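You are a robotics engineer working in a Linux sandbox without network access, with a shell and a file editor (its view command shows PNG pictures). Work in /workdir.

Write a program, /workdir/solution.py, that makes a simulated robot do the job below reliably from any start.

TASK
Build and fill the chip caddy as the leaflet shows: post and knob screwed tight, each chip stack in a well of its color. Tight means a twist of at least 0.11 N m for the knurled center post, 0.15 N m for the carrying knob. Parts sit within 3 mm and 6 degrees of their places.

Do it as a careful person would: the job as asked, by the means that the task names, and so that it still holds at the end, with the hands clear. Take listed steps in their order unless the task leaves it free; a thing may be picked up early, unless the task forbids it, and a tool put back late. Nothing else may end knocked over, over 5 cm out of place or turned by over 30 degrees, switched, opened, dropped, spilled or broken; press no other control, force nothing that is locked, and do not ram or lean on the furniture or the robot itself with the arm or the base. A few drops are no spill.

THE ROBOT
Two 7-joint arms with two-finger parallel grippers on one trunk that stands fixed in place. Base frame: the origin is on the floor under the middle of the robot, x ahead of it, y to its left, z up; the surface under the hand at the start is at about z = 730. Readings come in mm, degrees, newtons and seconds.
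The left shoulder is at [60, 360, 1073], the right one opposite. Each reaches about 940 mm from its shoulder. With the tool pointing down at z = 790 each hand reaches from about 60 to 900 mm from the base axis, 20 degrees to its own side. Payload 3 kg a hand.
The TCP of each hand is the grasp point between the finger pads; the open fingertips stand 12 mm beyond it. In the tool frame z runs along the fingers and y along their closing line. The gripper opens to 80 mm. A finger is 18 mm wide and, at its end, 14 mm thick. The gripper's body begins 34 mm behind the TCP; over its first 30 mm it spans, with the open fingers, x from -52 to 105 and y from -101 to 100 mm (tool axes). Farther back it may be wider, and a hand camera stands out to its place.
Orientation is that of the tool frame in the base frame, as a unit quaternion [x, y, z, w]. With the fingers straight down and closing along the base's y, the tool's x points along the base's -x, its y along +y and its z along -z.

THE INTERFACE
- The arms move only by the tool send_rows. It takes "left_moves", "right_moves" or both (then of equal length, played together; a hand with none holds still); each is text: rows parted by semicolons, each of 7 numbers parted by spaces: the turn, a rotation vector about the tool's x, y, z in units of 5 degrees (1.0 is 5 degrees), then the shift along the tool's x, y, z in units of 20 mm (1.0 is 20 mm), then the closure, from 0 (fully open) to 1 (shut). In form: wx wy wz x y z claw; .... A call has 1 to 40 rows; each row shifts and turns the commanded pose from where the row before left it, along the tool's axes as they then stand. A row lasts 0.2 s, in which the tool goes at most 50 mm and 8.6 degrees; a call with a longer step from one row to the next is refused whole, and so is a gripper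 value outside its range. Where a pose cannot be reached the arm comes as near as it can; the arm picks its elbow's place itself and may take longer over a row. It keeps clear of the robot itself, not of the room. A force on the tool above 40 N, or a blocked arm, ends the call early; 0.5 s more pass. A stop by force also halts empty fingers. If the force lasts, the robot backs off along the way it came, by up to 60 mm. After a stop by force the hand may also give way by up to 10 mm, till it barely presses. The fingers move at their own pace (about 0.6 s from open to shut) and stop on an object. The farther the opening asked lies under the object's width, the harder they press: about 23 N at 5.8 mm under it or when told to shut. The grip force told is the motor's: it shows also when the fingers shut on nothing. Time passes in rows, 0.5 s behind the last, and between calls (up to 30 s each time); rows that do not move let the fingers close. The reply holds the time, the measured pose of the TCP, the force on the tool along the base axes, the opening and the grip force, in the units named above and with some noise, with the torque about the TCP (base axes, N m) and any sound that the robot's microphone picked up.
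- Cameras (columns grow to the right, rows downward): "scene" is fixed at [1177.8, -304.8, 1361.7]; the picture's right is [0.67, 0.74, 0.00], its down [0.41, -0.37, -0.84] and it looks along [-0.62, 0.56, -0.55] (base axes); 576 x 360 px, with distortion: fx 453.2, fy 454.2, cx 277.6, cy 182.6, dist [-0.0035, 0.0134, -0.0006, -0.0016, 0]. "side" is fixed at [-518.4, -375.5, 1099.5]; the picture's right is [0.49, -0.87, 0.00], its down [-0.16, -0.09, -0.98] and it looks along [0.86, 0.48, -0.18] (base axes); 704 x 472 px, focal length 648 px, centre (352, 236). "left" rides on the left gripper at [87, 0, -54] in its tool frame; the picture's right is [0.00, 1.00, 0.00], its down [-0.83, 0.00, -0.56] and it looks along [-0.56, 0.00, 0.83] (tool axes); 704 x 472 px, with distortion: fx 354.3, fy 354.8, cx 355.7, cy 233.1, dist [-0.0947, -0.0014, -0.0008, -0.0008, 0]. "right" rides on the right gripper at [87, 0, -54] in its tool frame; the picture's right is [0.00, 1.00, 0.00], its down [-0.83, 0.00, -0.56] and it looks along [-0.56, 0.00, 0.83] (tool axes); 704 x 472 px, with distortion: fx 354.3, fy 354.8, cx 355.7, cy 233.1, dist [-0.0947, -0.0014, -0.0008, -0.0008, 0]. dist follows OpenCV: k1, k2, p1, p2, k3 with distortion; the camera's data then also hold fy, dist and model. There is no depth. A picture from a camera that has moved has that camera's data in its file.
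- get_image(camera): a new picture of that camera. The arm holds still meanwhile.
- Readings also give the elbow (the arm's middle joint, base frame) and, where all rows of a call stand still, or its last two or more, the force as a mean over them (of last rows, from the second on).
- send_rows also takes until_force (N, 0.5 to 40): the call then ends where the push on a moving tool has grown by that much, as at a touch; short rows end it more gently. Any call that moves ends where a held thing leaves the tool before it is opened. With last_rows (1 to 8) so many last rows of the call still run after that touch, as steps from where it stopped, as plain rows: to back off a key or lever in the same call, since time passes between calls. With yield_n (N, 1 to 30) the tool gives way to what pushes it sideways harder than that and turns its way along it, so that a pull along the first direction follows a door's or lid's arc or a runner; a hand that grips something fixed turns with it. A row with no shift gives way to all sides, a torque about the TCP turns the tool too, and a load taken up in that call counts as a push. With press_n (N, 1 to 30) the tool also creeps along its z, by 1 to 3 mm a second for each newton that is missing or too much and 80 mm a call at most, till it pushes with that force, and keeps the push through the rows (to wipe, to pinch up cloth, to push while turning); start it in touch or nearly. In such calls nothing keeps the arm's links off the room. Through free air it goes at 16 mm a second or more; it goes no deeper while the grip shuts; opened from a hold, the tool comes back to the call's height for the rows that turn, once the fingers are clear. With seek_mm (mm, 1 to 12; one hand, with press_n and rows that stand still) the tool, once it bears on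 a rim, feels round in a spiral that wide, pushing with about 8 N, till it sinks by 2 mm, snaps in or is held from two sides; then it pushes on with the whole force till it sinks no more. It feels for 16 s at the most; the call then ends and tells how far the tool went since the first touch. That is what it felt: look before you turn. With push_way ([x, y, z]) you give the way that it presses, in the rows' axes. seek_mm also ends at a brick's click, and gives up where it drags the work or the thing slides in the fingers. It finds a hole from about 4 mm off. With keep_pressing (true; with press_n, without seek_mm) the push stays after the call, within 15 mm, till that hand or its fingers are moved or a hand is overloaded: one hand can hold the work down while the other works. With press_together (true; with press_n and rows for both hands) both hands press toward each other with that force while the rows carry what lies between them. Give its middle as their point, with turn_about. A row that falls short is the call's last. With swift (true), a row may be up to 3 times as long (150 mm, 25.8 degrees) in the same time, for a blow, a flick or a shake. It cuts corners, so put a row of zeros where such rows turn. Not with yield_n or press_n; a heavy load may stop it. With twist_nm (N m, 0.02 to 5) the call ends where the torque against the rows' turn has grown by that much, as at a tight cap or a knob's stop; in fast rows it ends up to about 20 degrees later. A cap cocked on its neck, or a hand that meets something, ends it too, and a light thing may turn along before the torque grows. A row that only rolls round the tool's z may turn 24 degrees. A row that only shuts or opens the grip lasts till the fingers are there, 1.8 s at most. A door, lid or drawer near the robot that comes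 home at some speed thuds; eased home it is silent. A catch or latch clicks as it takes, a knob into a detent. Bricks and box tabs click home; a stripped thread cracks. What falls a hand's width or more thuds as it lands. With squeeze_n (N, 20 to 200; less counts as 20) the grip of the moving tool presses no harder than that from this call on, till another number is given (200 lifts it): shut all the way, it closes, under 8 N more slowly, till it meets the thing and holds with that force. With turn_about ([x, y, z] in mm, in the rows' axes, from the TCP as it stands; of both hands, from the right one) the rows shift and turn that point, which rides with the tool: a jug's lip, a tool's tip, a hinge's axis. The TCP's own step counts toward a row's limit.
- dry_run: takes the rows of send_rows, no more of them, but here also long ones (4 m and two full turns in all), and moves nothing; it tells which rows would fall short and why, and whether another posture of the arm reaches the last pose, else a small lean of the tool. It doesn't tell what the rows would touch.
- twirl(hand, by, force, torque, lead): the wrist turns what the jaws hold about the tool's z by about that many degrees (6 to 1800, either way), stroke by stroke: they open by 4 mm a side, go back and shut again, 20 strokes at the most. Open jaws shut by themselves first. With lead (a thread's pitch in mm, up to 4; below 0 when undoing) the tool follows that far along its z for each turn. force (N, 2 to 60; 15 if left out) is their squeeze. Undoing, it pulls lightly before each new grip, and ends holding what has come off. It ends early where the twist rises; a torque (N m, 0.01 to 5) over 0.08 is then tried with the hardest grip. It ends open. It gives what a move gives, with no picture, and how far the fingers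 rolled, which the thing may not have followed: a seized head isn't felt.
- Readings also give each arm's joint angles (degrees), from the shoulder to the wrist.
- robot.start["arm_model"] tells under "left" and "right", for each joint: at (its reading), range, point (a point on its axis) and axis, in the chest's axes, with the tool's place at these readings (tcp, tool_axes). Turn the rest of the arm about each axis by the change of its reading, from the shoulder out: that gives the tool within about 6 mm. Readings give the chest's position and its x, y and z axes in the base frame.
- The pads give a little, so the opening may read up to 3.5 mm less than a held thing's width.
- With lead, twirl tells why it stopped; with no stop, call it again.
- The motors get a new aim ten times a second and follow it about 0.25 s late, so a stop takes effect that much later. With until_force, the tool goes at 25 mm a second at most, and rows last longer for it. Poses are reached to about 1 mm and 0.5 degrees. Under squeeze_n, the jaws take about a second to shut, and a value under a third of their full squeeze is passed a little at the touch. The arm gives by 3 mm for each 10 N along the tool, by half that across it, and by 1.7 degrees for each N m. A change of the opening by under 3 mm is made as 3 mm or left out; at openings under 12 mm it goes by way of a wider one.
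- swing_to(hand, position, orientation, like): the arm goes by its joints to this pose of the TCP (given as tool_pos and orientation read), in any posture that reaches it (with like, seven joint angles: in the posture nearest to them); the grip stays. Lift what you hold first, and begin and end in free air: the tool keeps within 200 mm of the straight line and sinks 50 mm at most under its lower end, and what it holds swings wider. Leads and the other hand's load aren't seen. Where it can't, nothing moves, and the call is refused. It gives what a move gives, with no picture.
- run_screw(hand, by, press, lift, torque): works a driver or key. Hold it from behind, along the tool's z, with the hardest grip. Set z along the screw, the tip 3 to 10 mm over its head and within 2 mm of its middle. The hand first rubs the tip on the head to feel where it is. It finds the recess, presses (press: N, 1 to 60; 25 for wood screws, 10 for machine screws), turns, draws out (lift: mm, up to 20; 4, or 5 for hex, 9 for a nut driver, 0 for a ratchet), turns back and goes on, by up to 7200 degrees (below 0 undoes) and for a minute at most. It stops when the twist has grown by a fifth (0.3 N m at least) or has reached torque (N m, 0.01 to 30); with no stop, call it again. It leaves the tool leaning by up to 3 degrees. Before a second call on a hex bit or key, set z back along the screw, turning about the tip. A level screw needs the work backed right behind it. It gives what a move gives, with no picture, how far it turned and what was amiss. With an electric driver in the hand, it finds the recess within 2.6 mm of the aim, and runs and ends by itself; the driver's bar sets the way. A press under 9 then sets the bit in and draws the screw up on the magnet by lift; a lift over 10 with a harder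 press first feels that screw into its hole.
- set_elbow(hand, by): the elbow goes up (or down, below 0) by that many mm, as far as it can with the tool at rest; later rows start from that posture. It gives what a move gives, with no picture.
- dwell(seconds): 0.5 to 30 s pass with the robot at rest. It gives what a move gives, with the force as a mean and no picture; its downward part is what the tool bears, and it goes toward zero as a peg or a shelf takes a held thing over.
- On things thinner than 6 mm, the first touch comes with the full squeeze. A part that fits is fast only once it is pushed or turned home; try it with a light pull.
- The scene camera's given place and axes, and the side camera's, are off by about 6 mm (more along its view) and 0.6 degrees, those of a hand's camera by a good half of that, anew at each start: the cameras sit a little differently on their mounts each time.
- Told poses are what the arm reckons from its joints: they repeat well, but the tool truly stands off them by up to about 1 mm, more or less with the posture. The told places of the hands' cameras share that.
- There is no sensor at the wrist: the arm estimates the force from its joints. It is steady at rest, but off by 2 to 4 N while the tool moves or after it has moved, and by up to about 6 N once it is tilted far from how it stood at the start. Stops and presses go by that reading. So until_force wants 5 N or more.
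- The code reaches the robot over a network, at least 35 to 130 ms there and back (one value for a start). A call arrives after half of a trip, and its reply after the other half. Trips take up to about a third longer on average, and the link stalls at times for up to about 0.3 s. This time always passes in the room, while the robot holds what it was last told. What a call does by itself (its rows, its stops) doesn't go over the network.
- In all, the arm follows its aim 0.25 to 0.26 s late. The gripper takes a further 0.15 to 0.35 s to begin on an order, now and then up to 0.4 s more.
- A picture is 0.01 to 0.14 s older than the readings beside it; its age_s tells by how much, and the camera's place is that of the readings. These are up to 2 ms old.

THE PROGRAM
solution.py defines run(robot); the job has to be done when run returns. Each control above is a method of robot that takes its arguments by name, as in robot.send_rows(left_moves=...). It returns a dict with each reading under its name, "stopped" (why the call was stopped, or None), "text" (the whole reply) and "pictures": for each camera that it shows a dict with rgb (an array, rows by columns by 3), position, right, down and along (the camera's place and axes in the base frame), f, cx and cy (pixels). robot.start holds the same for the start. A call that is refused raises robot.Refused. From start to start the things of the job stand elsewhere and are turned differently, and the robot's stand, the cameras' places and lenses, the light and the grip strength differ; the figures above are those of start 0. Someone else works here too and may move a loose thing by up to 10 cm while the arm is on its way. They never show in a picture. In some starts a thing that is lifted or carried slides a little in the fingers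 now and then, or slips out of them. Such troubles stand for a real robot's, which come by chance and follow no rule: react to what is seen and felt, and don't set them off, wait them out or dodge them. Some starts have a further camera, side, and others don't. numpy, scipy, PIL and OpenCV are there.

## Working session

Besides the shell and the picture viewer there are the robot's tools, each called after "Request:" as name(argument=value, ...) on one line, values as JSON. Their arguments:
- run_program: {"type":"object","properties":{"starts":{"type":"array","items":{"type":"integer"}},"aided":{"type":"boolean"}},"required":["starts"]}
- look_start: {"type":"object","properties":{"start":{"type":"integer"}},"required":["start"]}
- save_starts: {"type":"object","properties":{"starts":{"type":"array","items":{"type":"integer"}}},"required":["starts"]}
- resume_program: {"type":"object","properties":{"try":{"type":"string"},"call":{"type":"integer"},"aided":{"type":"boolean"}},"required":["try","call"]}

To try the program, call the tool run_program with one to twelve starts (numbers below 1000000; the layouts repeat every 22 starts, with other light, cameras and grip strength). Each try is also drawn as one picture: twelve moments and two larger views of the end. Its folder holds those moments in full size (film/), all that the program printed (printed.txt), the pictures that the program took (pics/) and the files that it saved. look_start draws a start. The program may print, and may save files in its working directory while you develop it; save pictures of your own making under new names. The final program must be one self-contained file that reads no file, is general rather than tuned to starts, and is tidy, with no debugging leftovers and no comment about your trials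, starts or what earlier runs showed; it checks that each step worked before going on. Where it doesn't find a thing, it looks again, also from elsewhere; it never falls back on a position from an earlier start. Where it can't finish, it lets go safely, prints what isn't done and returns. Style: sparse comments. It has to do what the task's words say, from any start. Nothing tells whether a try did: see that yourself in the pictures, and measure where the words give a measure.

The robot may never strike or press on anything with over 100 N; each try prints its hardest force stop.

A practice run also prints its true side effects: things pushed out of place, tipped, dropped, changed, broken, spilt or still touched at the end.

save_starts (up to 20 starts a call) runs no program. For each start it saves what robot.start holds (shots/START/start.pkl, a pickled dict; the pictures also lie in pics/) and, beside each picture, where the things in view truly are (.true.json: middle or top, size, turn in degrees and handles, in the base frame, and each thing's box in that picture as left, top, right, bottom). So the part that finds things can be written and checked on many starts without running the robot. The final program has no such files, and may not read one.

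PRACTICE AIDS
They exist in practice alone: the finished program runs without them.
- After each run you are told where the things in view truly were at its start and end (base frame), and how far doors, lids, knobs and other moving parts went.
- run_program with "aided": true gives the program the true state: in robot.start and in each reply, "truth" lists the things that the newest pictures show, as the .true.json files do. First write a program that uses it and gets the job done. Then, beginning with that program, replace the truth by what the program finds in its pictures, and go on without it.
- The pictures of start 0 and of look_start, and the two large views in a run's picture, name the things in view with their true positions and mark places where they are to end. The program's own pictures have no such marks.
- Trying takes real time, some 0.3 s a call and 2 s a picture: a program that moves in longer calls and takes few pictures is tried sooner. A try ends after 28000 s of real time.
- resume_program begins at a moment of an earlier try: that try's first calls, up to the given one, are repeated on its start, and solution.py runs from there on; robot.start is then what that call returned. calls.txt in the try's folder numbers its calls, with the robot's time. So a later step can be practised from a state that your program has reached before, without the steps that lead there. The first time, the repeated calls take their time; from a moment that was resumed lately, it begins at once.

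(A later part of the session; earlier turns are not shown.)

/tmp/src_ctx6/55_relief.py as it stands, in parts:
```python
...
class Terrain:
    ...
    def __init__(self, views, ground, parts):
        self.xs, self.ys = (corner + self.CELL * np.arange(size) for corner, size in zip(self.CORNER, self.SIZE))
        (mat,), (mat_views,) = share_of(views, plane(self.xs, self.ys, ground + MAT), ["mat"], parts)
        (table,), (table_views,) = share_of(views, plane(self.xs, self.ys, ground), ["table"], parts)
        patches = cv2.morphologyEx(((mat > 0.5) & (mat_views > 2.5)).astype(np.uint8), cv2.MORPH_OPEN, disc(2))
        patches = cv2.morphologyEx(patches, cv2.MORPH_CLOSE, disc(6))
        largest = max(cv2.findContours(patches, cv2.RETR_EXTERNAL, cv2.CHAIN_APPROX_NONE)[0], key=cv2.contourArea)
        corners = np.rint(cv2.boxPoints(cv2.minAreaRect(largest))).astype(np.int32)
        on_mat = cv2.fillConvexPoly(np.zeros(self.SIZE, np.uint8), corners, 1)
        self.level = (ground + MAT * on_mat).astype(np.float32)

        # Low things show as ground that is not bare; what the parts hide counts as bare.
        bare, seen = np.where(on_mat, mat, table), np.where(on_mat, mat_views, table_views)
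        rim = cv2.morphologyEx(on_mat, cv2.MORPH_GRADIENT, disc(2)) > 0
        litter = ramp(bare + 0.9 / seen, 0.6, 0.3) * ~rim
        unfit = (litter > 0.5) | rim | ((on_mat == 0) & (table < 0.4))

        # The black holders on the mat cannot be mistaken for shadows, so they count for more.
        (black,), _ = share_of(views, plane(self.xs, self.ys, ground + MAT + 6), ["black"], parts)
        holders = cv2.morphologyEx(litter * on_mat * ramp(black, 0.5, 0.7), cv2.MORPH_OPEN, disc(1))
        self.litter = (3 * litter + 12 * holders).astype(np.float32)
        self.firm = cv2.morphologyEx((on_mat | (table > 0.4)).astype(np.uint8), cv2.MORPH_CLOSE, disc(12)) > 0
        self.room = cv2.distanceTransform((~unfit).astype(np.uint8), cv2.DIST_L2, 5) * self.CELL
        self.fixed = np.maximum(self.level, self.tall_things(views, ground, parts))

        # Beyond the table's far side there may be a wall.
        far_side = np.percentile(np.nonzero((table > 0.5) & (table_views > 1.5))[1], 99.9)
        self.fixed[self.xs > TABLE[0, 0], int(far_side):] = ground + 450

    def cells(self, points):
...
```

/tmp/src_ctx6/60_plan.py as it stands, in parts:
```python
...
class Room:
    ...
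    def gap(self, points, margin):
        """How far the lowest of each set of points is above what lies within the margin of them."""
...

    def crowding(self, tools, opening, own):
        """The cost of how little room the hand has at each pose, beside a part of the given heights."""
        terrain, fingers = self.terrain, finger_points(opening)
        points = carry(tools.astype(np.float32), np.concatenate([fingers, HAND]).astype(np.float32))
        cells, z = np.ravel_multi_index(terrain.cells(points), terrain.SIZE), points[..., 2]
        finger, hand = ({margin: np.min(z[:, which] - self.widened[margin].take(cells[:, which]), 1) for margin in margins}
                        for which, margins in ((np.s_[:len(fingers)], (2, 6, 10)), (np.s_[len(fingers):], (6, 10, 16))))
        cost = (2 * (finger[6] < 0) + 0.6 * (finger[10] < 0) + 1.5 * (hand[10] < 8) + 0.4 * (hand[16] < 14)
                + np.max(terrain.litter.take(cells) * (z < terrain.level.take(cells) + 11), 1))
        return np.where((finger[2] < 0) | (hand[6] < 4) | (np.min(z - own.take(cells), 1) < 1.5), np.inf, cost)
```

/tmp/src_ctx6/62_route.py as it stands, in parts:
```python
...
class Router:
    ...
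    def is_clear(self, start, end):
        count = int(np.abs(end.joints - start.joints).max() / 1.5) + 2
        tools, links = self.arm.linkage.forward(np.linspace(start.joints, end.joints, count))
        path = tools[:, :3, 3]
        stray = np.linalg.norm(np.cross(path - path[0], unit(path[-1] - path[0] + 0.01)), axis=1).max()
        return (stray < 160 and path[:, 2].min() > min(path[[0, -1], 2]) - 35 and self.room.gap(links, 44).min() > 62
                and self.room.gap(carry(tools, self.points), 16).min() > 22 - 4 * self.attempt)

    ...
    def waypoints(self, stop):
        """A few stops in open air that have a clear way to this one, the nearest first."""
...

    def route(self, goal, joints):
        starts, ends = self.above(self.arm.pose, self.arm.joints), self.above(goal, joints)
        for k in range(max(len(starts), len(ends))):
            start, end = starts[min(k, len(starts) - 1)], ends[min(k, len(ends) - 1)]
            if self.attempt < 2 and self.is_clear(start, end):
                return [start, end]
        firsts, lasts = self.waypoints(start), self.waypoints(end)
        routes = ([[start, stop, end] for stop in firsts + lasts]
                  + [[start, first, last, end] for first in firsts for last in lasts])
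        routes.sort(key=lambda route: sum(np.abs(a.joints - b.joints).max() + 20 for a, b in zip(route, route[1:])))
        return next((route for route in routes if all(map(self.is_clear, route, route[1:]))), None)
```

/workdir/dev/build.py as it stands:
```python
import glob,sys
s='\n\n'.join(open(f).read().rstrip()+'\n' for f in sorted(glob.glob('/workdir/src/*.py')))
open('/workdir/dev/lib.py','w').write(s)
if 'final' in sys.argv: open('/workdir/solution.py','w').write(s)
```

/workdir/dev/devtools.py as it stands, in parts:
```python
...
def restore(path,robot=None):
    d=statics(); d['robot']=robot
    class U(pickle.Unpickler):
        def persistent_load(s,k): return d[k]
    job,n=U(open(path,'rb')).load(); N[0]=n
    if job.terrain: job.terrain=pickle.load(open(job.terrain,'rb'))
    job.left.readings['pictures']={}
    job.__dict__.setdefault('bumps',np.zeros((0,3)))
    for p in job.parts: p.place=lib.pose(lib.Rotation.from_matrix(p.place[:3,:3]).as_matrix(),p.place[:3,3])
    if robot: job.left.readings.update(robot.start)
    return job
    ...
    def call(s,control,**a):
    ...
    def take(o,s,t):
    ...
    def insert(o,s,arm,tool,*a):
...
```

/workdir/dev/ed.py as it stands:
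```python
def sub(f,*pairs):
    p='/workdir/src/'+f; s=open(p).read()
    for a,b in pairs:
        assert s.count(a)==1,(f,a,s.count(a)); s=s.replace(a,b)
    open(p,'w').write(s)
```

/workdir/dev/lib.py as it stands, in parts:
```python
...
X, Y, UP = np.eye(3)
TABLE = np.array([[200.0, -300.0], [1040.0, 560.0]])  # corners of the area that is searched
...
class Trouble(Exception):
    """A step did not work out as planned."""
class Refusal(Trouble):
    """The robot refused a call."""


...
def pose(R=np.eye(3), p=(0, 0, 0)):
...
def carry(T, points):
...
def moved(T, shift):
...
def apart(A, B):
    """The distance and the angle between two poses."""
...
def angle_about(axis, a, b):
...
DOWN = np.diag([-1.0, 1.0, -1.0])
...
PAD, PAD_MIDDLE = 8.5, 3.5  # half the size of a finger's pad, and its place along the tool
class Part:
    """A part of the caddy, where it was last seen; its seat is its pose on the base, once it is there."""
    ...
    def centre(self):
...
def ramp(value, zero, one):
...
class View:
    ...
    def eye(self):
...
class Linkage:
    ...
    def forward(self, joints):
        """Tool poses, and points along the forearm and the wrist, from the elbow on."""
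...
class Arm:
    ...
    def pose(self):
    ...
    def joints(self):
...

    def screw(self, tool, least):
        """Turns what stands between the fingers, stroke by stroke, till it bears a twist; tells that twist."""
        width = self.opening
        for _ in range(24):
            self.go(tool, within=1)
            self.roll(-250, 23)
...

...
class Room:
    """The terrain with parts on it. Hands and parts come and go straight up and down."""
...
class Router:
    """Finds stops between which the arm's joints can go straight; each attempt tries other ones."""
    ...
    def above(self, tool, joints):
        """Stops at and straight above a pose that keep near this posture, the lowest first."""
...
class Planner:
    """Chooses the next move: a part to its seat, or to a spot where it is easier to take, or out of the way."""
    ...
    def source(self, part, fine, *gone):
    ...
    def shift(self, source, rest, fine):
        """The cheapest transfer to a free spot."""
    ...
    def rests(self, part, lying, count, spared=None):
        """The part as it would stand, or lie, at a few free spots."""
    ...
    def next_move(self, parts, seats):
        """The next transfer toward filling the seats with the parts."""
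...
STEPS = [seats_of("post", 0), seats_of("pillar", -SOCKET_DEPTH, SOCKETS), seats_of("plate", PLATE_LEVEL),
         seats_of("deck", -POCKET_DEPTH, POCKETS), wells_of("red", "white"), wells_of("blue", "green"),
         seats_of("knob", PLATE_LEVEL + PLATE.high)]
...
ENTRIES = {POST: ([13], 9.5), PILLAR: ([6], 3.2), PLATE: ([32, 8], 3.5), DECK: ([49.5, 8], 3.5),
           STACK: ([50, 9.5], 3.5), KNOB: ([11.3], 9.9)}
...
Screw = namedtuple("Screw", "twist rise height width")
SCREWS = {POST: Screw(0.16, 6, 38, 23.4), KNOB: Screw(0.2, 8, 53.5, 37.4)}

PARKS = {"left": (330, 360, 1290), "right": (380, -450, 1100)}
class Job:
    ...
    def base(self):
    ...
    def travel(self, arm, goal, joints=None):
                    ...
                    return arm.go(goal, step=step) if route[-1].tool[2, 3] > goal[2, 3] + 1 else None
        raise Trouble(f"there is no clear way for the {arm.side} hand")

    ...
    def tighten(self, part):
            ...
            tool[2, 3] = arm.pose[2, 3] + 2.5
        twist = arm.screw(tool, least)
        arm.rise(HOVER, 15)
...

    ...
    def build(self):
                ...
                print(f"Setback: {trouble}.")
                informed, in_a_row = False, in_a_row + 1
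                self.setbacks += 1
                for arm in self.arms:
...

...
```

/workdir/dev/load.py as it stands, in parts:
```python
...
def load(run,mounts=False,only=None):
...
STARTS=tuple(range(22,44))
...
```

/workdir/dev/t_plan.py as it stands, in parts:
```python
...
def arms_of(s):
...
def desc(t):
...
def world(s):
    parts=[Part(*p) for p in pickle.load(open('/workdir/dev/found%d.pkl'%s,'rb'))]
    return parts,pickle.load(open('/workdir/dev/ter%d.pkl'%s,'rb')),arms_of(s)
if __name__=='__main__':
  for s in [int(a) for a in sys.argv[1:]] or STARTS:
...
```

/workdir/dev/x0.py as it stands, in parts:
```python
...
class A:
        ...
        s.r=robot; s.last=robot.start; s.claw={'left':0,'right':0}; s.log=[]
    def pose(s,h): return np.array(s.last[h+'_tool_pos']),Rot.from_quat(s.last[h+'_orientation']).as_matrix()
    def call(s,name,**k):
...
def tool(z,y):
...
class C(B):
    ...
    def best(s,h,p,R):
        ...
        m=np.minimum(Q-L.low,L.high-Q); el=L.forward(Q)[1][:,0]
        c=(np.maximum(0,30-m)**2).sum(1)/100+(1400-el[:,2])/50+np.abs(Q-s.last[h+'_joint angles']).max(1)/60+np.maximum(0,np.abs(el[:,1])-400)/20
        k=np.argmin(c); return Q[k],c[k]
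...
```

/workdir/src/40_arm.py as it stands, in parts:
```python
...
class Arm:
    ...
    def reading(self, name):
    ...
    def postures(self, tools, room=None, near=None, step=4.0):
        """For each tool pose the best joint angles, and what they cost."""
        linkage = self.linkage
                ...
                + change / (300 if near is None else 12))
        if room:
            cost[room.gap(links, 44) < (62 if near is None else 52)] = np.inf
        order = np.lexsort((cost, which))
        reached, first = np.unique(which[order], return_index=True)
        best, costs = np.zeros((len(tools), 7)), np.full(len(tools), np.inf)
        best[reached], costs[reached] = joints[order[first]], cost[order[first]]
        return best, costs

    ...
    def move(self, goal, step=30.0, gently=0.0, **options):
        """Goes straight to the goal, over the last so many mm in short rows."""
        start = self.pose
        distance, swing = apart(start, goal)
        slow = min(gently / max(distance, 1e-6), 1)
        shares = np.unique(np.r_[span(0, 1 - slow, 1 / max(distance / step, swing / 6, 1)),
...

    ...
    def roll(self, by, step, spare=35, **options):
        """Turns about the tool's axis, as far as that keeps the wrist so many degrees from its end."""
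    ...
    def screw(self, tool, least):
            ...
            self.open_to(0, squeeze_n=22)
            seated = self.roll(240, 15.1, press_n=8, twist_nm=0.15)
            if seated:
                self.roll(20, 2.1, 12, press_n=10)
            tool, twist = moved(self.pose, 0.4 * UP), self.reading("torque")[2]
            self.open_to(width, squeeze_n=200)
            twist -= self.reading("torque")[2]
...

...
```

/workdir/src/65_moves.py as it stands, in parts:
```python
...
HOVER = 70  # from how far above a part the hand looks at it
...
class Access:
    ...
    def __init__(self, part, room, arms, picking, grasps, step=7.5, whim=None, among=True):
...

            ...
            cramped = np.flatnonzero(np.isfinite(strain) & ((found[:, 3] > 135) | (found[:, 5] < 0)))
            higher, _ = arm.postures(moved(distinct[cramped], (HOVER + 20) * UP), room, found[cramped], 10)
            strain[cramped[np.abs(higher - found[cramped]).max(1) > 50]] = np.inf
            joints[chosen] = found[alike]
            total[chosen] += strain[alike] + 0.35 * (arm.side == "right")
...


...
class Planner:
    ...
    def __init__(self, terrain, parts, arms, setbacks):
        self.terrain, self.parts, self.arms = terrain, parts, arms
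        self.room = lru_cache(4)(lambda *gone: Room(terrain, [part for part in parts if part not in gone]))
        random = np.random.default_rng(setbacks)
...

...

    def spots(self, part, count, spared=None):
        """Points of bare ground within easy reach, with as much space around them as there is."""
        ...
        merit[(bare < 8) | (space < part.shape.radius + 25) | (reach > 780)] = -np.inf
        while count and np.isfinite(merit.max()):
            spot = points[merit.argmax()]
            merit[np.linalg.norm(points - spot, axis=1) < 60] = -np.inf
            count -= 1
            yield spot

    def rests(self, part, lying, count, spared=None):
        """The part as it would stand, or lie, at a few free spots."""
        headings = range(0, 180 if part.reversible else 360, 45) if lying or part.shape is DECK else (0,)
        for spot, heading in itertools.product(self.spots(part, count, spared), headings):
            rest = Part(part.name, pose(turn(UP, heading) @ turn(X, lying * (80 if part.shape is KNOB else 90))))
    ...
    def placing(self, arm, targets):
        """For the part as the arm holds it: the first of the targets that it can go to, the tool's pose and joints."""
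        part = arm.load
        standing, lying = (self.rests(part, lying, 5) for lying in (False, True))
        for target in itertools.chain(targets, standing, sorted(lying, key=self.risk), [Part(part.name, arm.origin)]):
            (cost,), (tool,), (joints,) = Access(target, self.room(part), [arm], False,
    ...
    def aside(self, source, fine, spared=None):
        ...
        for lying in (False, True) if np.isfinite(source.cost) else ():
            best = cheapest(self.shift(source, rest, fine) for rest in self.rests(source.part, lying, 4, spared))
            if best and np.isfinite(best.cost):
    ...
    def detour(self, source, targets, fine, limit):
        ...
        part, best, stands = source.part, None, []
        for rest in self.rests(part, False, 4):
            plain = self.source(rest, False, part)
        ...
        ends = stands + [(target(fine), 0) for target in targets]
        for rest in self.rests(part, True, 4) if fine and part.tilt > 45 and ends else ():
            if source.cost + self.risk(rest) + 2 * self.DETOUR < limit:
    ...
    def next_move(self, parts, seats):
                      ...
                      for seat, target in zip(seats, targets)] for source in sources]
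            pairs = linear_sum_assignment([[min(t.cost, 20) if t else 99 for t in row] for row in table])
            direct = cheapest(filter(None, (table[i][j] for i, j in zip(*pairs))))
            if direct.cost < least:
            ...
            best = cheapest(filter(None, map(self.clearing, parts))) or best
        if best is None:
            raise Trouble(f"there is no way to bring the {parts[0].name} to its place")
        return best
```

```bash
cd /workdir; cat > /tmp/e5.py <<'E'
import sys; sys.path.insert(0,'/workdir/dev')
from ed import sub
sub('55_relief.py',('''        far_side = np.percentile(np.nonzero((table > 0.5) & (table_views > 1.5))[1], 99.9)
        self.fixed[self.xs > TABLE[0, 0], int(far_side):] = ground + 450
''','''        self.wall = np.percentile(self.ys[np.nonzero((table > 0.5) & (table_views > 1.5))[1]], 99.9)
        self.fixed[np.ix_(self.xs > TABLE[0, 0], self.ys > self.wall)] = ground + 450
'''))
sub('60_plan.py',('''    def crowding(''','''    def admits(self, links, spare=62):
        """Whether the points along each forearm stay clear of the wall, and so far above all else."""
        return (self.gap(links, 44) > spare) & (links[..., 1].max(-1) < self.terrain.wall - 28)

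    def crowding('''))
sub('40_arm.py',('''        """For each tool pose the best joint angles, and what they cost."""''','''        """For each tool pose the best joint angles, or those that the arm drifts to from near ones, and their cost."""'''),
('''        if room:
            cost[room.gap(links, 44) < (62 if near is None else 52)] = np.inf
        order = np.lexsort((cost, which))
''','''        blocked = np.where(room.admits(links, 62 if near is None else 52), 0, np.inf) if room else 0
        order = np.lexsort((cost + blocked if near is None else cost, which))
'''),
("joints[order[first]], cost[order[first]]","joints[order[first]], (cost + blocked)[order[first]]"))
sub('62_route.py',("self.room.gap(links, 44).min() > 62","self.room.admits(links).all()"),
('''        for k in range(max(len(starts), len(ends))):
            start, end = starts[min(k, len(starts) - 1)], ends[min(k, len(ends) - 1)]
            if self.attempt < 2 and self.is_clear(start, end):
                return [start, end]
        firsts, lasts = self.waypoints(start), self.waypoints(end)
        routes = ([[start, stop, end] for stop in firsts + lasts]
                  + [[start, first, last, end] for first in firsts for last in lasts])
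        routes.sort(key=lambda route: sum(np.abs(a.joints - b.joints).max() + 20 for a, b in zip(route, route[1:])))
        return next((route for route in routes if all(map(self.is_clear, route, route[1:]))), None)
''','''        pairs = [[starts[min(k, len(starts) - 1)], ends[min(k, len(ends) - 1)]] for k in range(max(len(starts), len(ends)))]
        routes = itertools.chain(pairs if self.attempt < 2 else (), self.detours(*pairs[:3][-1]), self.detours(*pairs[-1]))
        return next((route for route in routes if all(map(self.is_clear, route, route[1:]))), None)
'''),
('''    def route(self, goal''','''    def detours(self, start, end):
        """Routes by way of one or two stops in open air, the shortest first."""
        firsts, lasts = self.waypoints(start), self.waypoints(end)
        routes = ([[start, stop, end] for stop in firsts + lasts]
                  + [[start, first, last, end] for first in firsts for last in lasts])
        yield from sorted(routes, key=lambda stops: sum(np.abs(a.joints - b.joints).max() + 20
                                                        for a, b in zip(stops, stops[1:])))

    def route(self, goal'''))
sub('65_moves.py',('''            higher, _ = arm.postures(moved(distinct[cramped], (HOVER + 20) * UP), room, found[cramped], 10)
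            strain[cramped[np.abs(higher - found[cramped]).max(1) > 50]] = np.inf
''','''            higher, risen = arm.postures(moved(distinct[cramped], (HOVER + 20) * UP), room, found[cramped], 10)
            drift = np.abs(higher - found[cramped]).max(1)
            strain[cramped] += np.where(np.isfinite(risen) & (drift < 50), 1.5 * ramp(drift, 20, 50), np.inf)
'''))
sub('40_arm.py',('''            seated = self.roll(240, 15.1, press_n=8, twist_nm=0.15)
''','''            start = self.pose
            seated = self.roll(240, 15.1, press_n=8, twist_nm=0.15)
'''),
('''            tool, twist = moved(self.pose, 0.4 * UP), self.reading("torque")[2]
''','''            tool, twist = moved(self.pose, (tool[2, 3] - start[2, 3] + 0.15) * UP), self.reading("torque")[2]
'''))
E
python3 /tmp/e5.py; python3 dev/build.py; for r in 032_start63 032_start61 032_start59; do echo $r; grep -E "squeeze_n': 22|press_n|TAKE (post|knob)" runs/$r/log.txt | sed -E 's/.*(squeeze|press_n.: [0-9]+|TAKE [a-z]+).* p=\[[^]]* ([0-9.]+) *\].*Tz=([^ ]*).*/\1 \2 \3/; s/(TAKE [a-z]+).*/\n\1/' | tr '\n' '|' | sed "s/squeeze/s/g; s/press_n': /p/g"; echo; done
```

```text
032_start63
|TAKE post|s 803.6 0.02|p8 802.5 0.09|s 803. 0.1|p8 801.6 0.07|s 801.8 0.19|p8 800.5 0.05|s 801.4 0.0|p8 800.8 0.08|p10 800.7 0.14|s 801.5 0.07|p8 800.3 -0.13|p10 797.3 0.25|s 797.2 0.08|p8 797.4 0.1|p10 797.1 0.24||TAKE knob|s 884. 0.15|p8 883.2 0.07|s 883.4 0.05|p8 882.9 0.16|p10 882.5 0.19|s 882.7 0.09|p8 881.8 0.12|s 882.3 0.17|p8 881.3 0.02|s 880.9 0.06|p8 879.7 -0.02|s 880.4 0.1|p8 879.1 0.19|s 879.6 0.15|p8 878.4 0.14|s 878. 0.1|p8 876.5 0.17|s 876.7 0.0|p8 876.6 0.07|p10 876.4 0.12|s 877.1 0.02|p8 876.8 0.19|p10 876.6 0.12|s 876.9 0.09|p8 875.8 0.1|p10 874.1 0.21|s 874.7 0.0|p8 874.6 -0.02|p10 871.5 0.22|s 871.8 0.15|p8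 871.1 0.06|p10 867.7 0.38|s 867.5 0.08|p8 867. 0.3|p10 865.1 0.41|
032_start61
|TAKE post|s 803.2 -0.04|p8 801.7 -0.07|s 802.3 -0.07|p8 801.7 0.06|p10 801.5 -0.01|s 802. 0.01|p8 800.7 0.01|s 801.1 -0.04|p8 800.1 -0.1|s 799.5 -0.07|p8 799.1 0.07|p10 798.7 -0.07|s 799.6 -0.01|p8 797.8 0.0|p10 796.7 0.27||TAKE knob|s 884.6 0.06|p8 883.6 -0.05|s 884.3 0.12|p8 883. 0.12|s 883.4 0.03|p8 882.5 0.08|s 883.1 0.08|p8 881.7 0.0|s 881.6 0.15|p8 880. -0.03|s 880.5 -0.01|p8 879.1 0.04|p10 878.8 0.02|s 879.8 0.0|p8 878.1 0.07|s 878.6 0.01|p8 876.8 -0.1|s 877. 0.05|p8 875.7 0.05|s 875.9 0.0|p8 875.8 0.03|p10 874.6 0.29|
032_start59
|TAKE post|s 803.4 0.09|p8 802.2 0.19|s 803.1 0.13|p8 802. 0.01|s 802.3 0.03|p8 801.3 0.21|p10 800.9 0.17|s 801.5 0.12|p8 800.4 0.13|s 800.8 0.21|p8 797.8 0.1|p10 797.2 0.19|s 797.1 0.05|p8 797.2 0.04|p10 797.1 0.4|
```

```bash
cd /workdir; cat > /tmp/e6.py <<'E'
import sys; sys.path.insert(0,'/workdir/dev')
from ed import sub
sub('40_arm.py',('''    def screw(self, tool, least):
        """Turns what stands between the fingers, stroke by stroke, till it bears a twist; tells that twist."""
''','''    def screw(self, tool, floor, least):
        """Turns what stands between the fingers, following it down to a height, till it bears a twist; tells that."""
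'''),
('''            tool, twist = moved(self.pose, (tool[2, 3] - start[2, 3] + 0.15) * UP), self.reading("torque")[2]
''','''            height = max(tool[2, 3] + self.pose[2, 3] - start[2, 3] + 0.25, floor)
            tool, twist = moved(self.pose, (height - self.pose[2, 3]) * UP), self.reading("torque")[2]
'''),
("        width = self.opening\n        for _ in range(24):","        width = self.opening\n        for _ in range(18):"))
sub('70_job.py',("POST: Screw(0.16, 6, 38, 23.4)","POST: Screw(0.16, 6, 36.5, 23.4)"),
("twist = arm.screw(tool, least)","twist = arm.screw(tool, (self.base.place @ part.seat)[2, 3] + height + PAD_MIDDLE - 2, least)"),
('''        raise Trouble(f"there is no clear way for the {arm.side} hand")''','''        raise Refusal(f"there is no clear way for the {arm.side} hand")'''),
('''                informed, in_a_row = False, in_a_row + 1
''','''                informed &= isinstance(trouble, Refusal) and not in_a_row
                in_a_row += 1
'''))
sub('00_head.py',('"""The robot refused a call."""','"""A move could not be begun; nothing was disturbed."""'))
s=open('/workdir/dev/devtools.py').read()
s=s.replace("    job.left.readings['pictures']={}\n","    job.left.readings['pictures']={}\n    if job.terrain and not hasattr(job.terrain,'wall'): job.terrain.wall=job.terrain.ys[np.argmax(job.terrain.fixed[300]>1100)]\n")
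open('/workdir/dev/devtools.py','w').write(s)
s=open('/workdir/dev/t_plan.py').read()
s=s.replace("    return parts,pickle.load(open('/workdir/dev/ter%d.pkl'%s,'rb')),arms_of(s)","    t=pickle.load(open('/workdir/dev/ter%d.pkl'%s,'rb')); t.wall=t.ys[np.argmax(t.fixed[300]>1100)]\n    return parts,t,arms_of(s)")
open('/workdir/dev/t_plan.py','w').write(s)
E
python3 /tmp/e6.py; python3 dev/build.py; cat > dev/t_route.py <<'E'
from t_plan import *
import lib, devtools as D
from multiprocessing import Pool
def put_arm(arm,T,j):
    r=arm.readings; s=arm.side
    r[s+'_tool_pos']=T[:3,3]; r[s+'_orientation']=Rotation.from_matrix(T[:3,:3]).as_quat(); r[s+'_joint angles']=j
def go(arm,room,g,T,j,out,tag):
    (j,),(c,)=arm.postures(T[None],None,j,2) if j is not None else arm.postures(T[None],room)
    for a in range(4):
        r=Router(arm,room,g,a).route(T,j)
        if r: break
    if not r: out.append(tag+' NO ROUTE')
    elif a or len(r)>2: out.append('%s a%d z%s'%(tag,a,[int(s.tool[2,3]) for s in r]))
    put_arm(arm,T,j)
def one(s):
    parts,ter,arms=world(s); T=parts[0].place; parts[0].seat=np.eye(4); out=['== %d'%s]; g=T[2,3]-29
    for step in STEPS:
        seats=[Part(n,T@l,l) for n,l in step]; n=0
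        while seats and n<12:
            n+=1; cand=[p for p in parts if p.seat is None and any(p.name==x.name for x in seats)]
            try: x=Planner(ter,parts,arms,0).next_move(cand,seats)
            except Trouble as e:
                out.append('FAIL %s'%e); parts=[p for p in parts if p not in cand]; break
            arm=x.arm; other=[a for a in arms if a is not arm][0]; room=Room(ter,parts); nm=x.part.name[:3]
            if x.cost>9: out.append(nm+' '+desc(x))
            P=pose(DOWN,PARKS[other.side])
            if apart(other.pose,P)[0]>10: go(other,room,g,P,None,out,'park '+other.side)
            go(arm,room,g,moved(x.pick,70*UP),x.pick_joints,out,nm+' to')
            up=moved(x.pick,35*UP); put_arm(arm,up,arm.postures(up[None],None,x.pick_joints,2)[0][0])
            arm.load,arm.grasp=x.part,x.grasp; room=Room(ter,[p for p in parts if p is not x.part])
            go(arm,room,g,moved(x.put,((x.target.seat is not None)*ENTRIES[x.part.shape][0][0]+24)*UP),x.put_joints,out,nm+' carry')
            arm.load=None; up=moved(x.put,70*UP); put_arm(arm,up,arm.postures(up[None],None,x.put_joints,2)[0][0])
            x.part.place=x.target.place; x.part.seat=x.target.seat
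            if x.target in seats: seats.remove(x.target)
    return '; '.join(out)
if __name__=='__main__':
    for r in Pool(2).imap(one,[int(a) for a in sys.argv[1:]] or STARTS): print(r,flush=True)
E
cd dev; export OMP_NUM_THREADS=1 OPENBLAS_NUM_THREADS=1; time timeout 570 python3 t_route.py 24 40 33 37 36 42 34 35 26 30
```

```text
== 24; pil l c10.9 lean64 h34 tilts 26/64; whi carry a0 z[910, 1049, 950]
== 40; pos to a0 z[910, 1016, 910]; pos carry a0 z[910, 970, 910]; pil r c10.5 lean70 h37 tilts 23/70; pil to a0 z[1100, 1135, 910]; pil carry a0 z[910, 961, 910]; FAIL there is no way to bring the pillar to its place; pla carry a0 z[910, 1016, 910]; kno carry a0 z[910, 1090, 1000]
== 33; pos l c13.7 lean82 h58 tilts 11/82; pla to a0 z[1290, 981, 879]; dec to a0 z[1100, 1111, 949]; blu to a0 z[949, 1067, 909]; kno l c18.2 lean38 h54 tilts 36/38
== 37; pla carry a0 z[910, 1006, 910]; dec to a0 z[1100, 1112, 950]; dec carry a0 z[910, 1120, 910]; blu l c9.1 lean70 h76 tilts 21/70; blu to a0 z[1290, 1149, 910]; blu carry a0 z[910, 1090, 910]
== 36; pos l c12.4 lean82 h58 tilts 24/82; pil r c14.0 lean58 h34 tilts 58/58; pla to a0 z[1290, 1006, 910]; dec to a0 z[1100, 1112, 950]
== 42; pos l c11.8 lean82 h58 tilts 11/82; pla to a0 z[911, 1038, 881]; pla carry a0 z[881, 1038, 911]; dec to a0 z[1100, 1112, 951]
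== 34; pos l c11.1 lean60 h29 tilts 30/60; dec to a0 z[1100, 1065, 950]
== 35; whi to NO ROUTE; pla to a0 z[1290, 1120, 880]; dec to a0 z[1100, 1112, 950]
== 26; pos l c9.7 lean75 h47 tilts 15/75; pil carry a0 z[910, 1005, 910]; pil r c17.9 lean70 h37 tilts 18/70; pil carry a0 z[910, 939, 910]; pla to a0 z[910, 1001, 910]; pla carry a0 z[910, 1016, 910]; dec to a0 z[1100, 1111, 950]; red carry a0 z[910, 1077, 910]; kno to a0 z[1290, 1149, 910]
== 30; pos r c11.9 lean-52 h58 tilts 47/52; pil l c11.3 lean70 h34 tilts 20/70; pla to a0 z[911, 1017, 911]; dec to a0 z[1100, 1113, 951]
real	4m12.143s
user	7m46.227s
sys	0m7.014s
```

```bash
cd /workdir/dev; export OMP_NUM_THREADS=1 OPENBLAS_NUM_THREADS=1; python3 t_plan.py 40 > /tmp/f1.txt & cat > /tmp/a.py <<'E'
import sys; sys.path.insert(0,'/workdir/dev')
from t_plan import *
parts,ter,arms=world(35); T=parts[0].place; parts[0].seat=np.eye(4); g=T[2,3]-29
seats=[Part(n,T@l,l) for n,l in STEPS[0]]
x=Planner(ter,parts,arms,0).next_move([p for p in parts if p.name=='post'],seats)
print(x.part.name,x.part.centre,desc(x),x.pick_joints,x.pick[:3,3],ter.wall)
arm=x.arm; room=Room(ter,parts); R=Router(arm,room,g,0)
for s in R.above(moved(x.pick,70*UP),x.pick_joints):
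    tools,links=arm.linkage.forward(s.joints[None]); print(s.tool[:3,3],s.joints,room.admits(links),room.gap(links,44),links[0,:,1].max(),room.gap(carry(tools,R.points),16))
print('start',arm.pose[:3,3],arm.joints)
E
python3 /tmp/a.py; wait; cat /tmp/f1.txt
```

```text
white stack [750.91  76.63 781.07] l c1.5 lean0 h76 tilts 0/0 [ 22.25  54.35   0.05  73.43  -0.04  52.21 -59.  ] [750.91  76.63 819.07] 470.0
[750.91  76.63 889.07] [ 18.88  47.48   4.82  74.09  -4.15  58.58 -57.  ] [ True] [216.5] 259.98504291680143 [54.5]
[750.91  76.63 910.56] [ 18.73  45.87   5.07  73.65  -4.17  60.64 -57.  ] [ True] [238.] 261.7922469940949 [75.99]
[750.91  76.63 950.56] [ 18.44  43.33   5.58  72.05  -4.22  64.81 -57.  ] [ True] [278.] 264.7911695415326 [115.99]
[ 750.91   76.63 1000.56] [ 22.24  40.93   0.08  68.52  -0.05  70.53 -59.  ] [ True] [328.] 257.8603941801967 [166.]
[ 750.91   76.63 1060.56] [ 22.23  39.96   0.09  61.39  -0.05  78.64 -59.  ] [ True] [388.] 259.0607816603404 [226.]
start [ 512.7  363.2 1074.5] [  0.5 -16.3  -0.8 135.9  -0.3  60.4  -0.2]
== 40
   post [591. -54. 751.] t90 l c5.3 lean90 h12 tilts 0/0 -> [524.  24. 751.] t90 14s
   post [524.  24. 751.] t90 l c7.0 lean75 h47 tilts 15/75 -> seat 0s
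   pillar [ 807. -111.  737.] t90 r c10.9 lean64 h30 tilts 26/64 -> seat 7s
   pillar [ 525. -110.  738.] t87 r c12.1 lean64 h37 tilts 29/64 -> [ 428. -132.  756.] t0 10s
   green stack [824.  27. 781.] t0 l c3.3 lean-15 h70 tilts 15/15 -> [ 476. -132.  772.] t0 9s
   deck [315. 289. 782.] t17 r c4.5 lean-25 h68 tilts 8/25 -> [368. -12. 784.] t0 6s
   green stack [ 675. -149.  750.] t90 r c8.8 lean-45 h76 tilts 45/45 -> seat 8s
   knob [578. -22. 760.] t93 l c2.8 lean-82 h27 tilts 11/2 -> [428. -12. 756.] t80 6s
    pil:1.1l pil:1.3l pil:5.2r pla:1.5l dec:1.7l dec:0.7l red:1.2l whi:1.5l whi:2.3l red:2.5l gre:1.0l blu:4.8l blu:5.5l kno:3.0l 70s
```

```bash
cd /workdir; cat > /tmp/e7.py <<'E'
import sys; sys.path.insert(0,'/workdir/dev')
from ed import sub
sub('55_relief.py',("self.ys > self.wall)]","self.ys > self.wall + 20)]"))
sub('62_route.py',("self.room.gap(carry(tools, self.points), 16).min() > 22 - 4 * self.attempt)","self.room.gap(carry(tools, self.points), (16, 16, 10, 6)[self.attempt]).min() > 22 - 4 * self.attempt)"))
E
python3 /tmp/e7.py; python3 dev/build.py; cd dev; sed -i "s/out.append('FAIL %s'%e);/out.append('FAIL %s'%e); pickle.dump(([(p.name,p.place,p.seat is not None) for p in parts],[(x.name,x.place) for x in seats],arms[0].readings),open('\/tmp\/fail%d.pkl'%s,'wb'));/" t_route.py; export OMP_NUM_THREADS=1 OPENBLAS_NUM_THREADS=1; python3 t_route.py 40 35; cat > /tmp/a.py <<'E'
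import sys; sys.path.insert(0,'/workdir/dev')
from t_plan import *
_,ter,arms=world(40); P,S,r=pickle.load(open('/tmp/fail40.pkl','rb')); arms[0].readings.update(r)
parts=[Part(n,p,np.eye(4) if s else None) for n,p,s in P]; seats=[Part(n,p,np.eye(4)) for n,p in S]
print([(p.name,p.centre.round(),round(p.tilt)) for p in parts if p.name in('pillar','knob','post','green stack')],[s.centre for s in seats])
pl=Planner(ter,parts,arms,0)
for p in parts:
    if p.name=='pillar' and p.seat is None:
        src=pl.source(p,True); print(p.centre,src.cost)
        for a,(c,t,j) in src.ways.items():
            print(a.side,[(round(angle_about(Y,-UP,src.grasps.poses[k][:3,2])),round((src.grasps.poses[k]@[0,0,3.5,1])[2]),round(c[k],1)) for k in np.argsort(c)[:14] if np.isfinite(c[k])])
        for ly in (False,True):
            for rest in pl.rests(p,ly,4): print(' rest',ly,rest.centre.round(),round(pl.shift(src,rest,True).cost,1))
E
python3 /tmp/a.py
```

```text
== 40; pos to a0 z[910, 1016, 910]; pos carry a0 z[910, 970, 910]; pil r c10.5 lean70 h37 tilts 23/70; pil to a0 z[1100, 1135, 910]; pil carry a0 z[910, 961, 910]; FAIL there is no way to bring the pillar to its place; pla carry a0 z[910, 1016, 910]; kno carry a0 z[910, 1090, 1000]
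== 35; whi to NO ROUTE; pla to a0 z[1290, 1120, 880]; dec to a0 z[1100, 1112, 950]
[('green stack', array([ 675., -149.,  750.]), 90), ('green stack', array([ 476., -132.,  772.]), 0), ('knob', array([578., -22., 760.]), 93), ('post', array([588., 155., 794.]), 0), ('pillar', array([624.,  67., 779.]), 0), ('pillar', array([676., 191., 779.]), 0), ('pillar', array([ 807., -111.,  737.]), 90), ('pillar', array([500., 118., 779.]), 0)] [array([551.45, 242.56, 778.83])]
[ 806.82 -110.55  737.27] 6.97359757450992
left []
right [(70, 37, np.float64(4.0)), (70, 37, np.float64(4.0)), (70, 34, np.float64(4.0)), (70, 34, np.float64(4.0)), (64, 30, np.float64(4.0)), (64, 30, np.float64(4.0)), (-70, 34, np.float64(4.7)), (-70, 34, np.float64(4.7)), (-70, 37, np.float64(4.7)), (-70, 37, np.float64(4.7)), (-64, 30, np.float64(4.7)), (-64, 30, np.float64(4.7))]
 rest False [524.  24. 765.] inf
 rest False [440. 156. 765.] inf
 rest False [680.  12. 765.] inf
 rest False [ 560. -132.  756.] inf
 rest True [524.  24. 746.] 11.4
 rest True [524.  24. 746.] inf
 rest True [524.  24. 746.] inf
 rest True [524.  24. 746.] inf
 rest True [440. 156. 746.] inf
 rest True [440. 156. 746.] inf
 rest True [440. 156. 746.] inf
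 rest True [440. 156. 746.] inf
 rest True [680.  12. 746.] inf
 rest True [680.  12. 746.] inf
 rest True [680.  12. 746.] inf
 rest True [680.  12. 746.] inf
 rest True [ 560. -132.  737.] inf
 rest True [ 560. -132.  737.] inf
```

```bash
cd /workdir; cat > /tmp/e8.py <<'E'
import sys; sys.path.insert(0,'/workdir/dev')
from ed import sub
sub('65_moves.py',("        self.terrain, self.parts, self.arms = terrain, parts, arms\n","        self.terrain, self.parts, self.arms, self.breadth = terrain, parts, arms, 4\n"),
("def spots(self, part, count, spared=None):","def spots(self, part, spared):"),
('''        while count and np.isfinite(merit.max()):
            spot = points[merit.argmax()]
            merit[np.linalg.norm(points - spot, axis=1) < 60] = -np.inf
            count -= 1
''','''        while np.isfinite(merit.max()):
            spot = points[merit.argmax()]
            merit[np.linalg.norm(points - spot, axis=1) < 60] = -np.inf
'''),
("def rests(self, part, lying, count, spared=None):","def rests(self, part, lying, spared=None):"),
("itertools.product(self.spots(part, count, spared), headings):","itertools.product(itertools.islice(self.spots(part, spared), self.breadth), headings):"),
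('''        part = arm.load
        standing, lying = (self.rests(part, lying, 5) for lying in (False, True))
''','''        part, self.breadth = arm.load, 8
        standing, lying = (self.rests(part, lying) for lying in (False, True))
'''),
("self.rests(source.part, lying, 4, spared))","self.rests(source.part, lying, spared))"),
("self.rests(part, False, 4):","self.rests(part, False):"),
("self.rests(part, True, 4) if","self.rests(part, True) if"),
('''            pairs = linear_sum_assignment([[min(t.cost, 20) if t else 99 for t in row] for row in table])
''','''
            # The seats that allow the most grasps are kept for the parts that are hard to take.
            ease = [8 * np.isfinite([way[0] for way in target(fine).ways.values()]).mean() for target in targets]
            pairs = linear_sum_assignment([[min(t.cost + kept, 28) if t else 99 for t, kept in zip(row, ease)]
                                           for row in table])
'''),
('''        if best is None:
            raise''','''        if least > self.HARD and self.breadth < 14 and (best is None or best.cost > self.HARD):
            self.breadth = 14
            return self.next_move(parts, seats)
        if best is None:
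            raise'''))
E
python3 /tmp/e8.py; python3 dev/build.py; cd dev; export OMP_NUM_THREADS=1 OPENBLAS_NUM_THREADS=1; python3 - <<'E' &
import sys; sys.path.insert(0,'/workdir/dev')
from t_plan import *
_,ter,arms=world(40); P,S,r=pickle.load(open('/tmp/fail40.pkl','rb')); arms[0].readings.update(r)
parts=[Part(n,p,np.eye(4) if s else None) for n,p,s in P]; seats=[Part(n,p,np.eye(4)) for n,p in S]
for k in range(4):
    t=time.time()
    try: x=Planner(ter,parts,arms,0).next_move([p for p in parts if p.name=='pillar' and p.seat is None],seats)
    except Trouble as e: print(e,time.time()-t); break
    print(x.part.name,x.part.centre,desc(x),x.target.centre,x.target.tilt,time.time()-t); x.part.place=x.target.place
    if x.target.seat is not None: break
E
python3 t_route.py 40; wait
```

```text
pillar [ 806.82 -110.55  737.27] r c11.7 lean64 h30 tilts 26/64 [296.   168.   765.03] 0.0 19.419153928756714
pillar [296.   168.   765.03] l c2.9 lean30 h30 tilts 30/30 [551.45 242.56 778.83] 0.002537938633252431 0.46332359313964844
== 40; pos to a0 z[910, 1016, 910]; pos carry a0 z[910, 970, 910]; pil r c10.8 lean64 h30 tilts 26/64; pil r c12.3 lean64 h37 tilts 29/64; pla carry a0 z[910, 1016, 910]; kno carry a0 z[910, 1090, 1000]
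```

```bash
cd /workdir/dev; export OMP_NUM_THREADS=1 OPENBLAS_NUM_THREADS=1; time timeout 575 python3 t_route.py 22 23 24 25 26 27 28 29 30 31 32 33 34 36 37 38 39 41 42 43 | sed -E 's/; [a-z]+ (to|carry) a0 z\[[^]]*\]//g'
```

```text
== 22; kno l c16.2 lean58 h54 tilts 32/58
== 23; pil r c9.2 lean58 h25 tilts 32/58
== 24; pil l c11.5 lean64 h30 tilts 26/64
== 25; pil to NO ROUTE; pil l c13.2 lean58 h34 tilts 58/58
== 26; pos l c9.7 lean75 h47 tilts 15/75; pil r c17.9 lean70 h37 tilts 18/70
== 27; pos l c17.1 lean76 h47 tilts 20/76
== 28; pil r c10.3 lean70 h34 tilts 20/70; pil r c10.3 lean70 h37 tilts 20/70
== 29
== 30; pos r c11.9 lean-52 h58 tilts 47/52; pil l c11.3 lean70 h34 tilts 20/70
== 31; pos l c14.1 lean115 h12 tilts 26/25; pil r c10.4 lean70 h37 tilts 20/70; blu l c11.1 lean64 h70 tilts 26/64
== 32; pil r c10.3 lean64 h34 tilts 26/64
== 33; pos l c13.7 lean82 h58 tilts 11/82; kno l c18.2 lean38 h54 tilts 36/38
== 34; pos l c11.1 lean60 h29 tilts 30/60; pil r c9.1 lean64 h34 tilts 26/64
== 36; pos l c12.4 lean82 h58 tilts 24/82; pil r c14.0 lean58 h34 tilts 58/58
== 37; blu l c9.1 lean70 h76 tilts 21/70
== 38; pos l c13.8 lean115 h12 tilts 25/25; pil r c10.1 lean70 h34 tilts 20/70; park right a0 z[909, 1051, 1100]
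== 39; dec r c10.3 lean52 h68 tilts 34/52; blu l c11.0 lean64 h64 tilts 26/64
== 41; pos r c11.1 lean58 h34 tilts 32/58; pil r c13.9 lean82 h37 tilts 8/82; blu r c9.1 lean-45 h70 tilts 45/45
== 42; pos l c11.8 lean82 h58 tilts 11/82
== 43; pos l c15.9 lean76 h58 tilts 14/76; pos to NO ROUTE; pil l c16.5 lean64 h37 tilts 30/64; blu l c12.8 lean-52 h64 tilts 38/52
real	7m28.882s
user	14m18.340s
sys	0m10.637s
```

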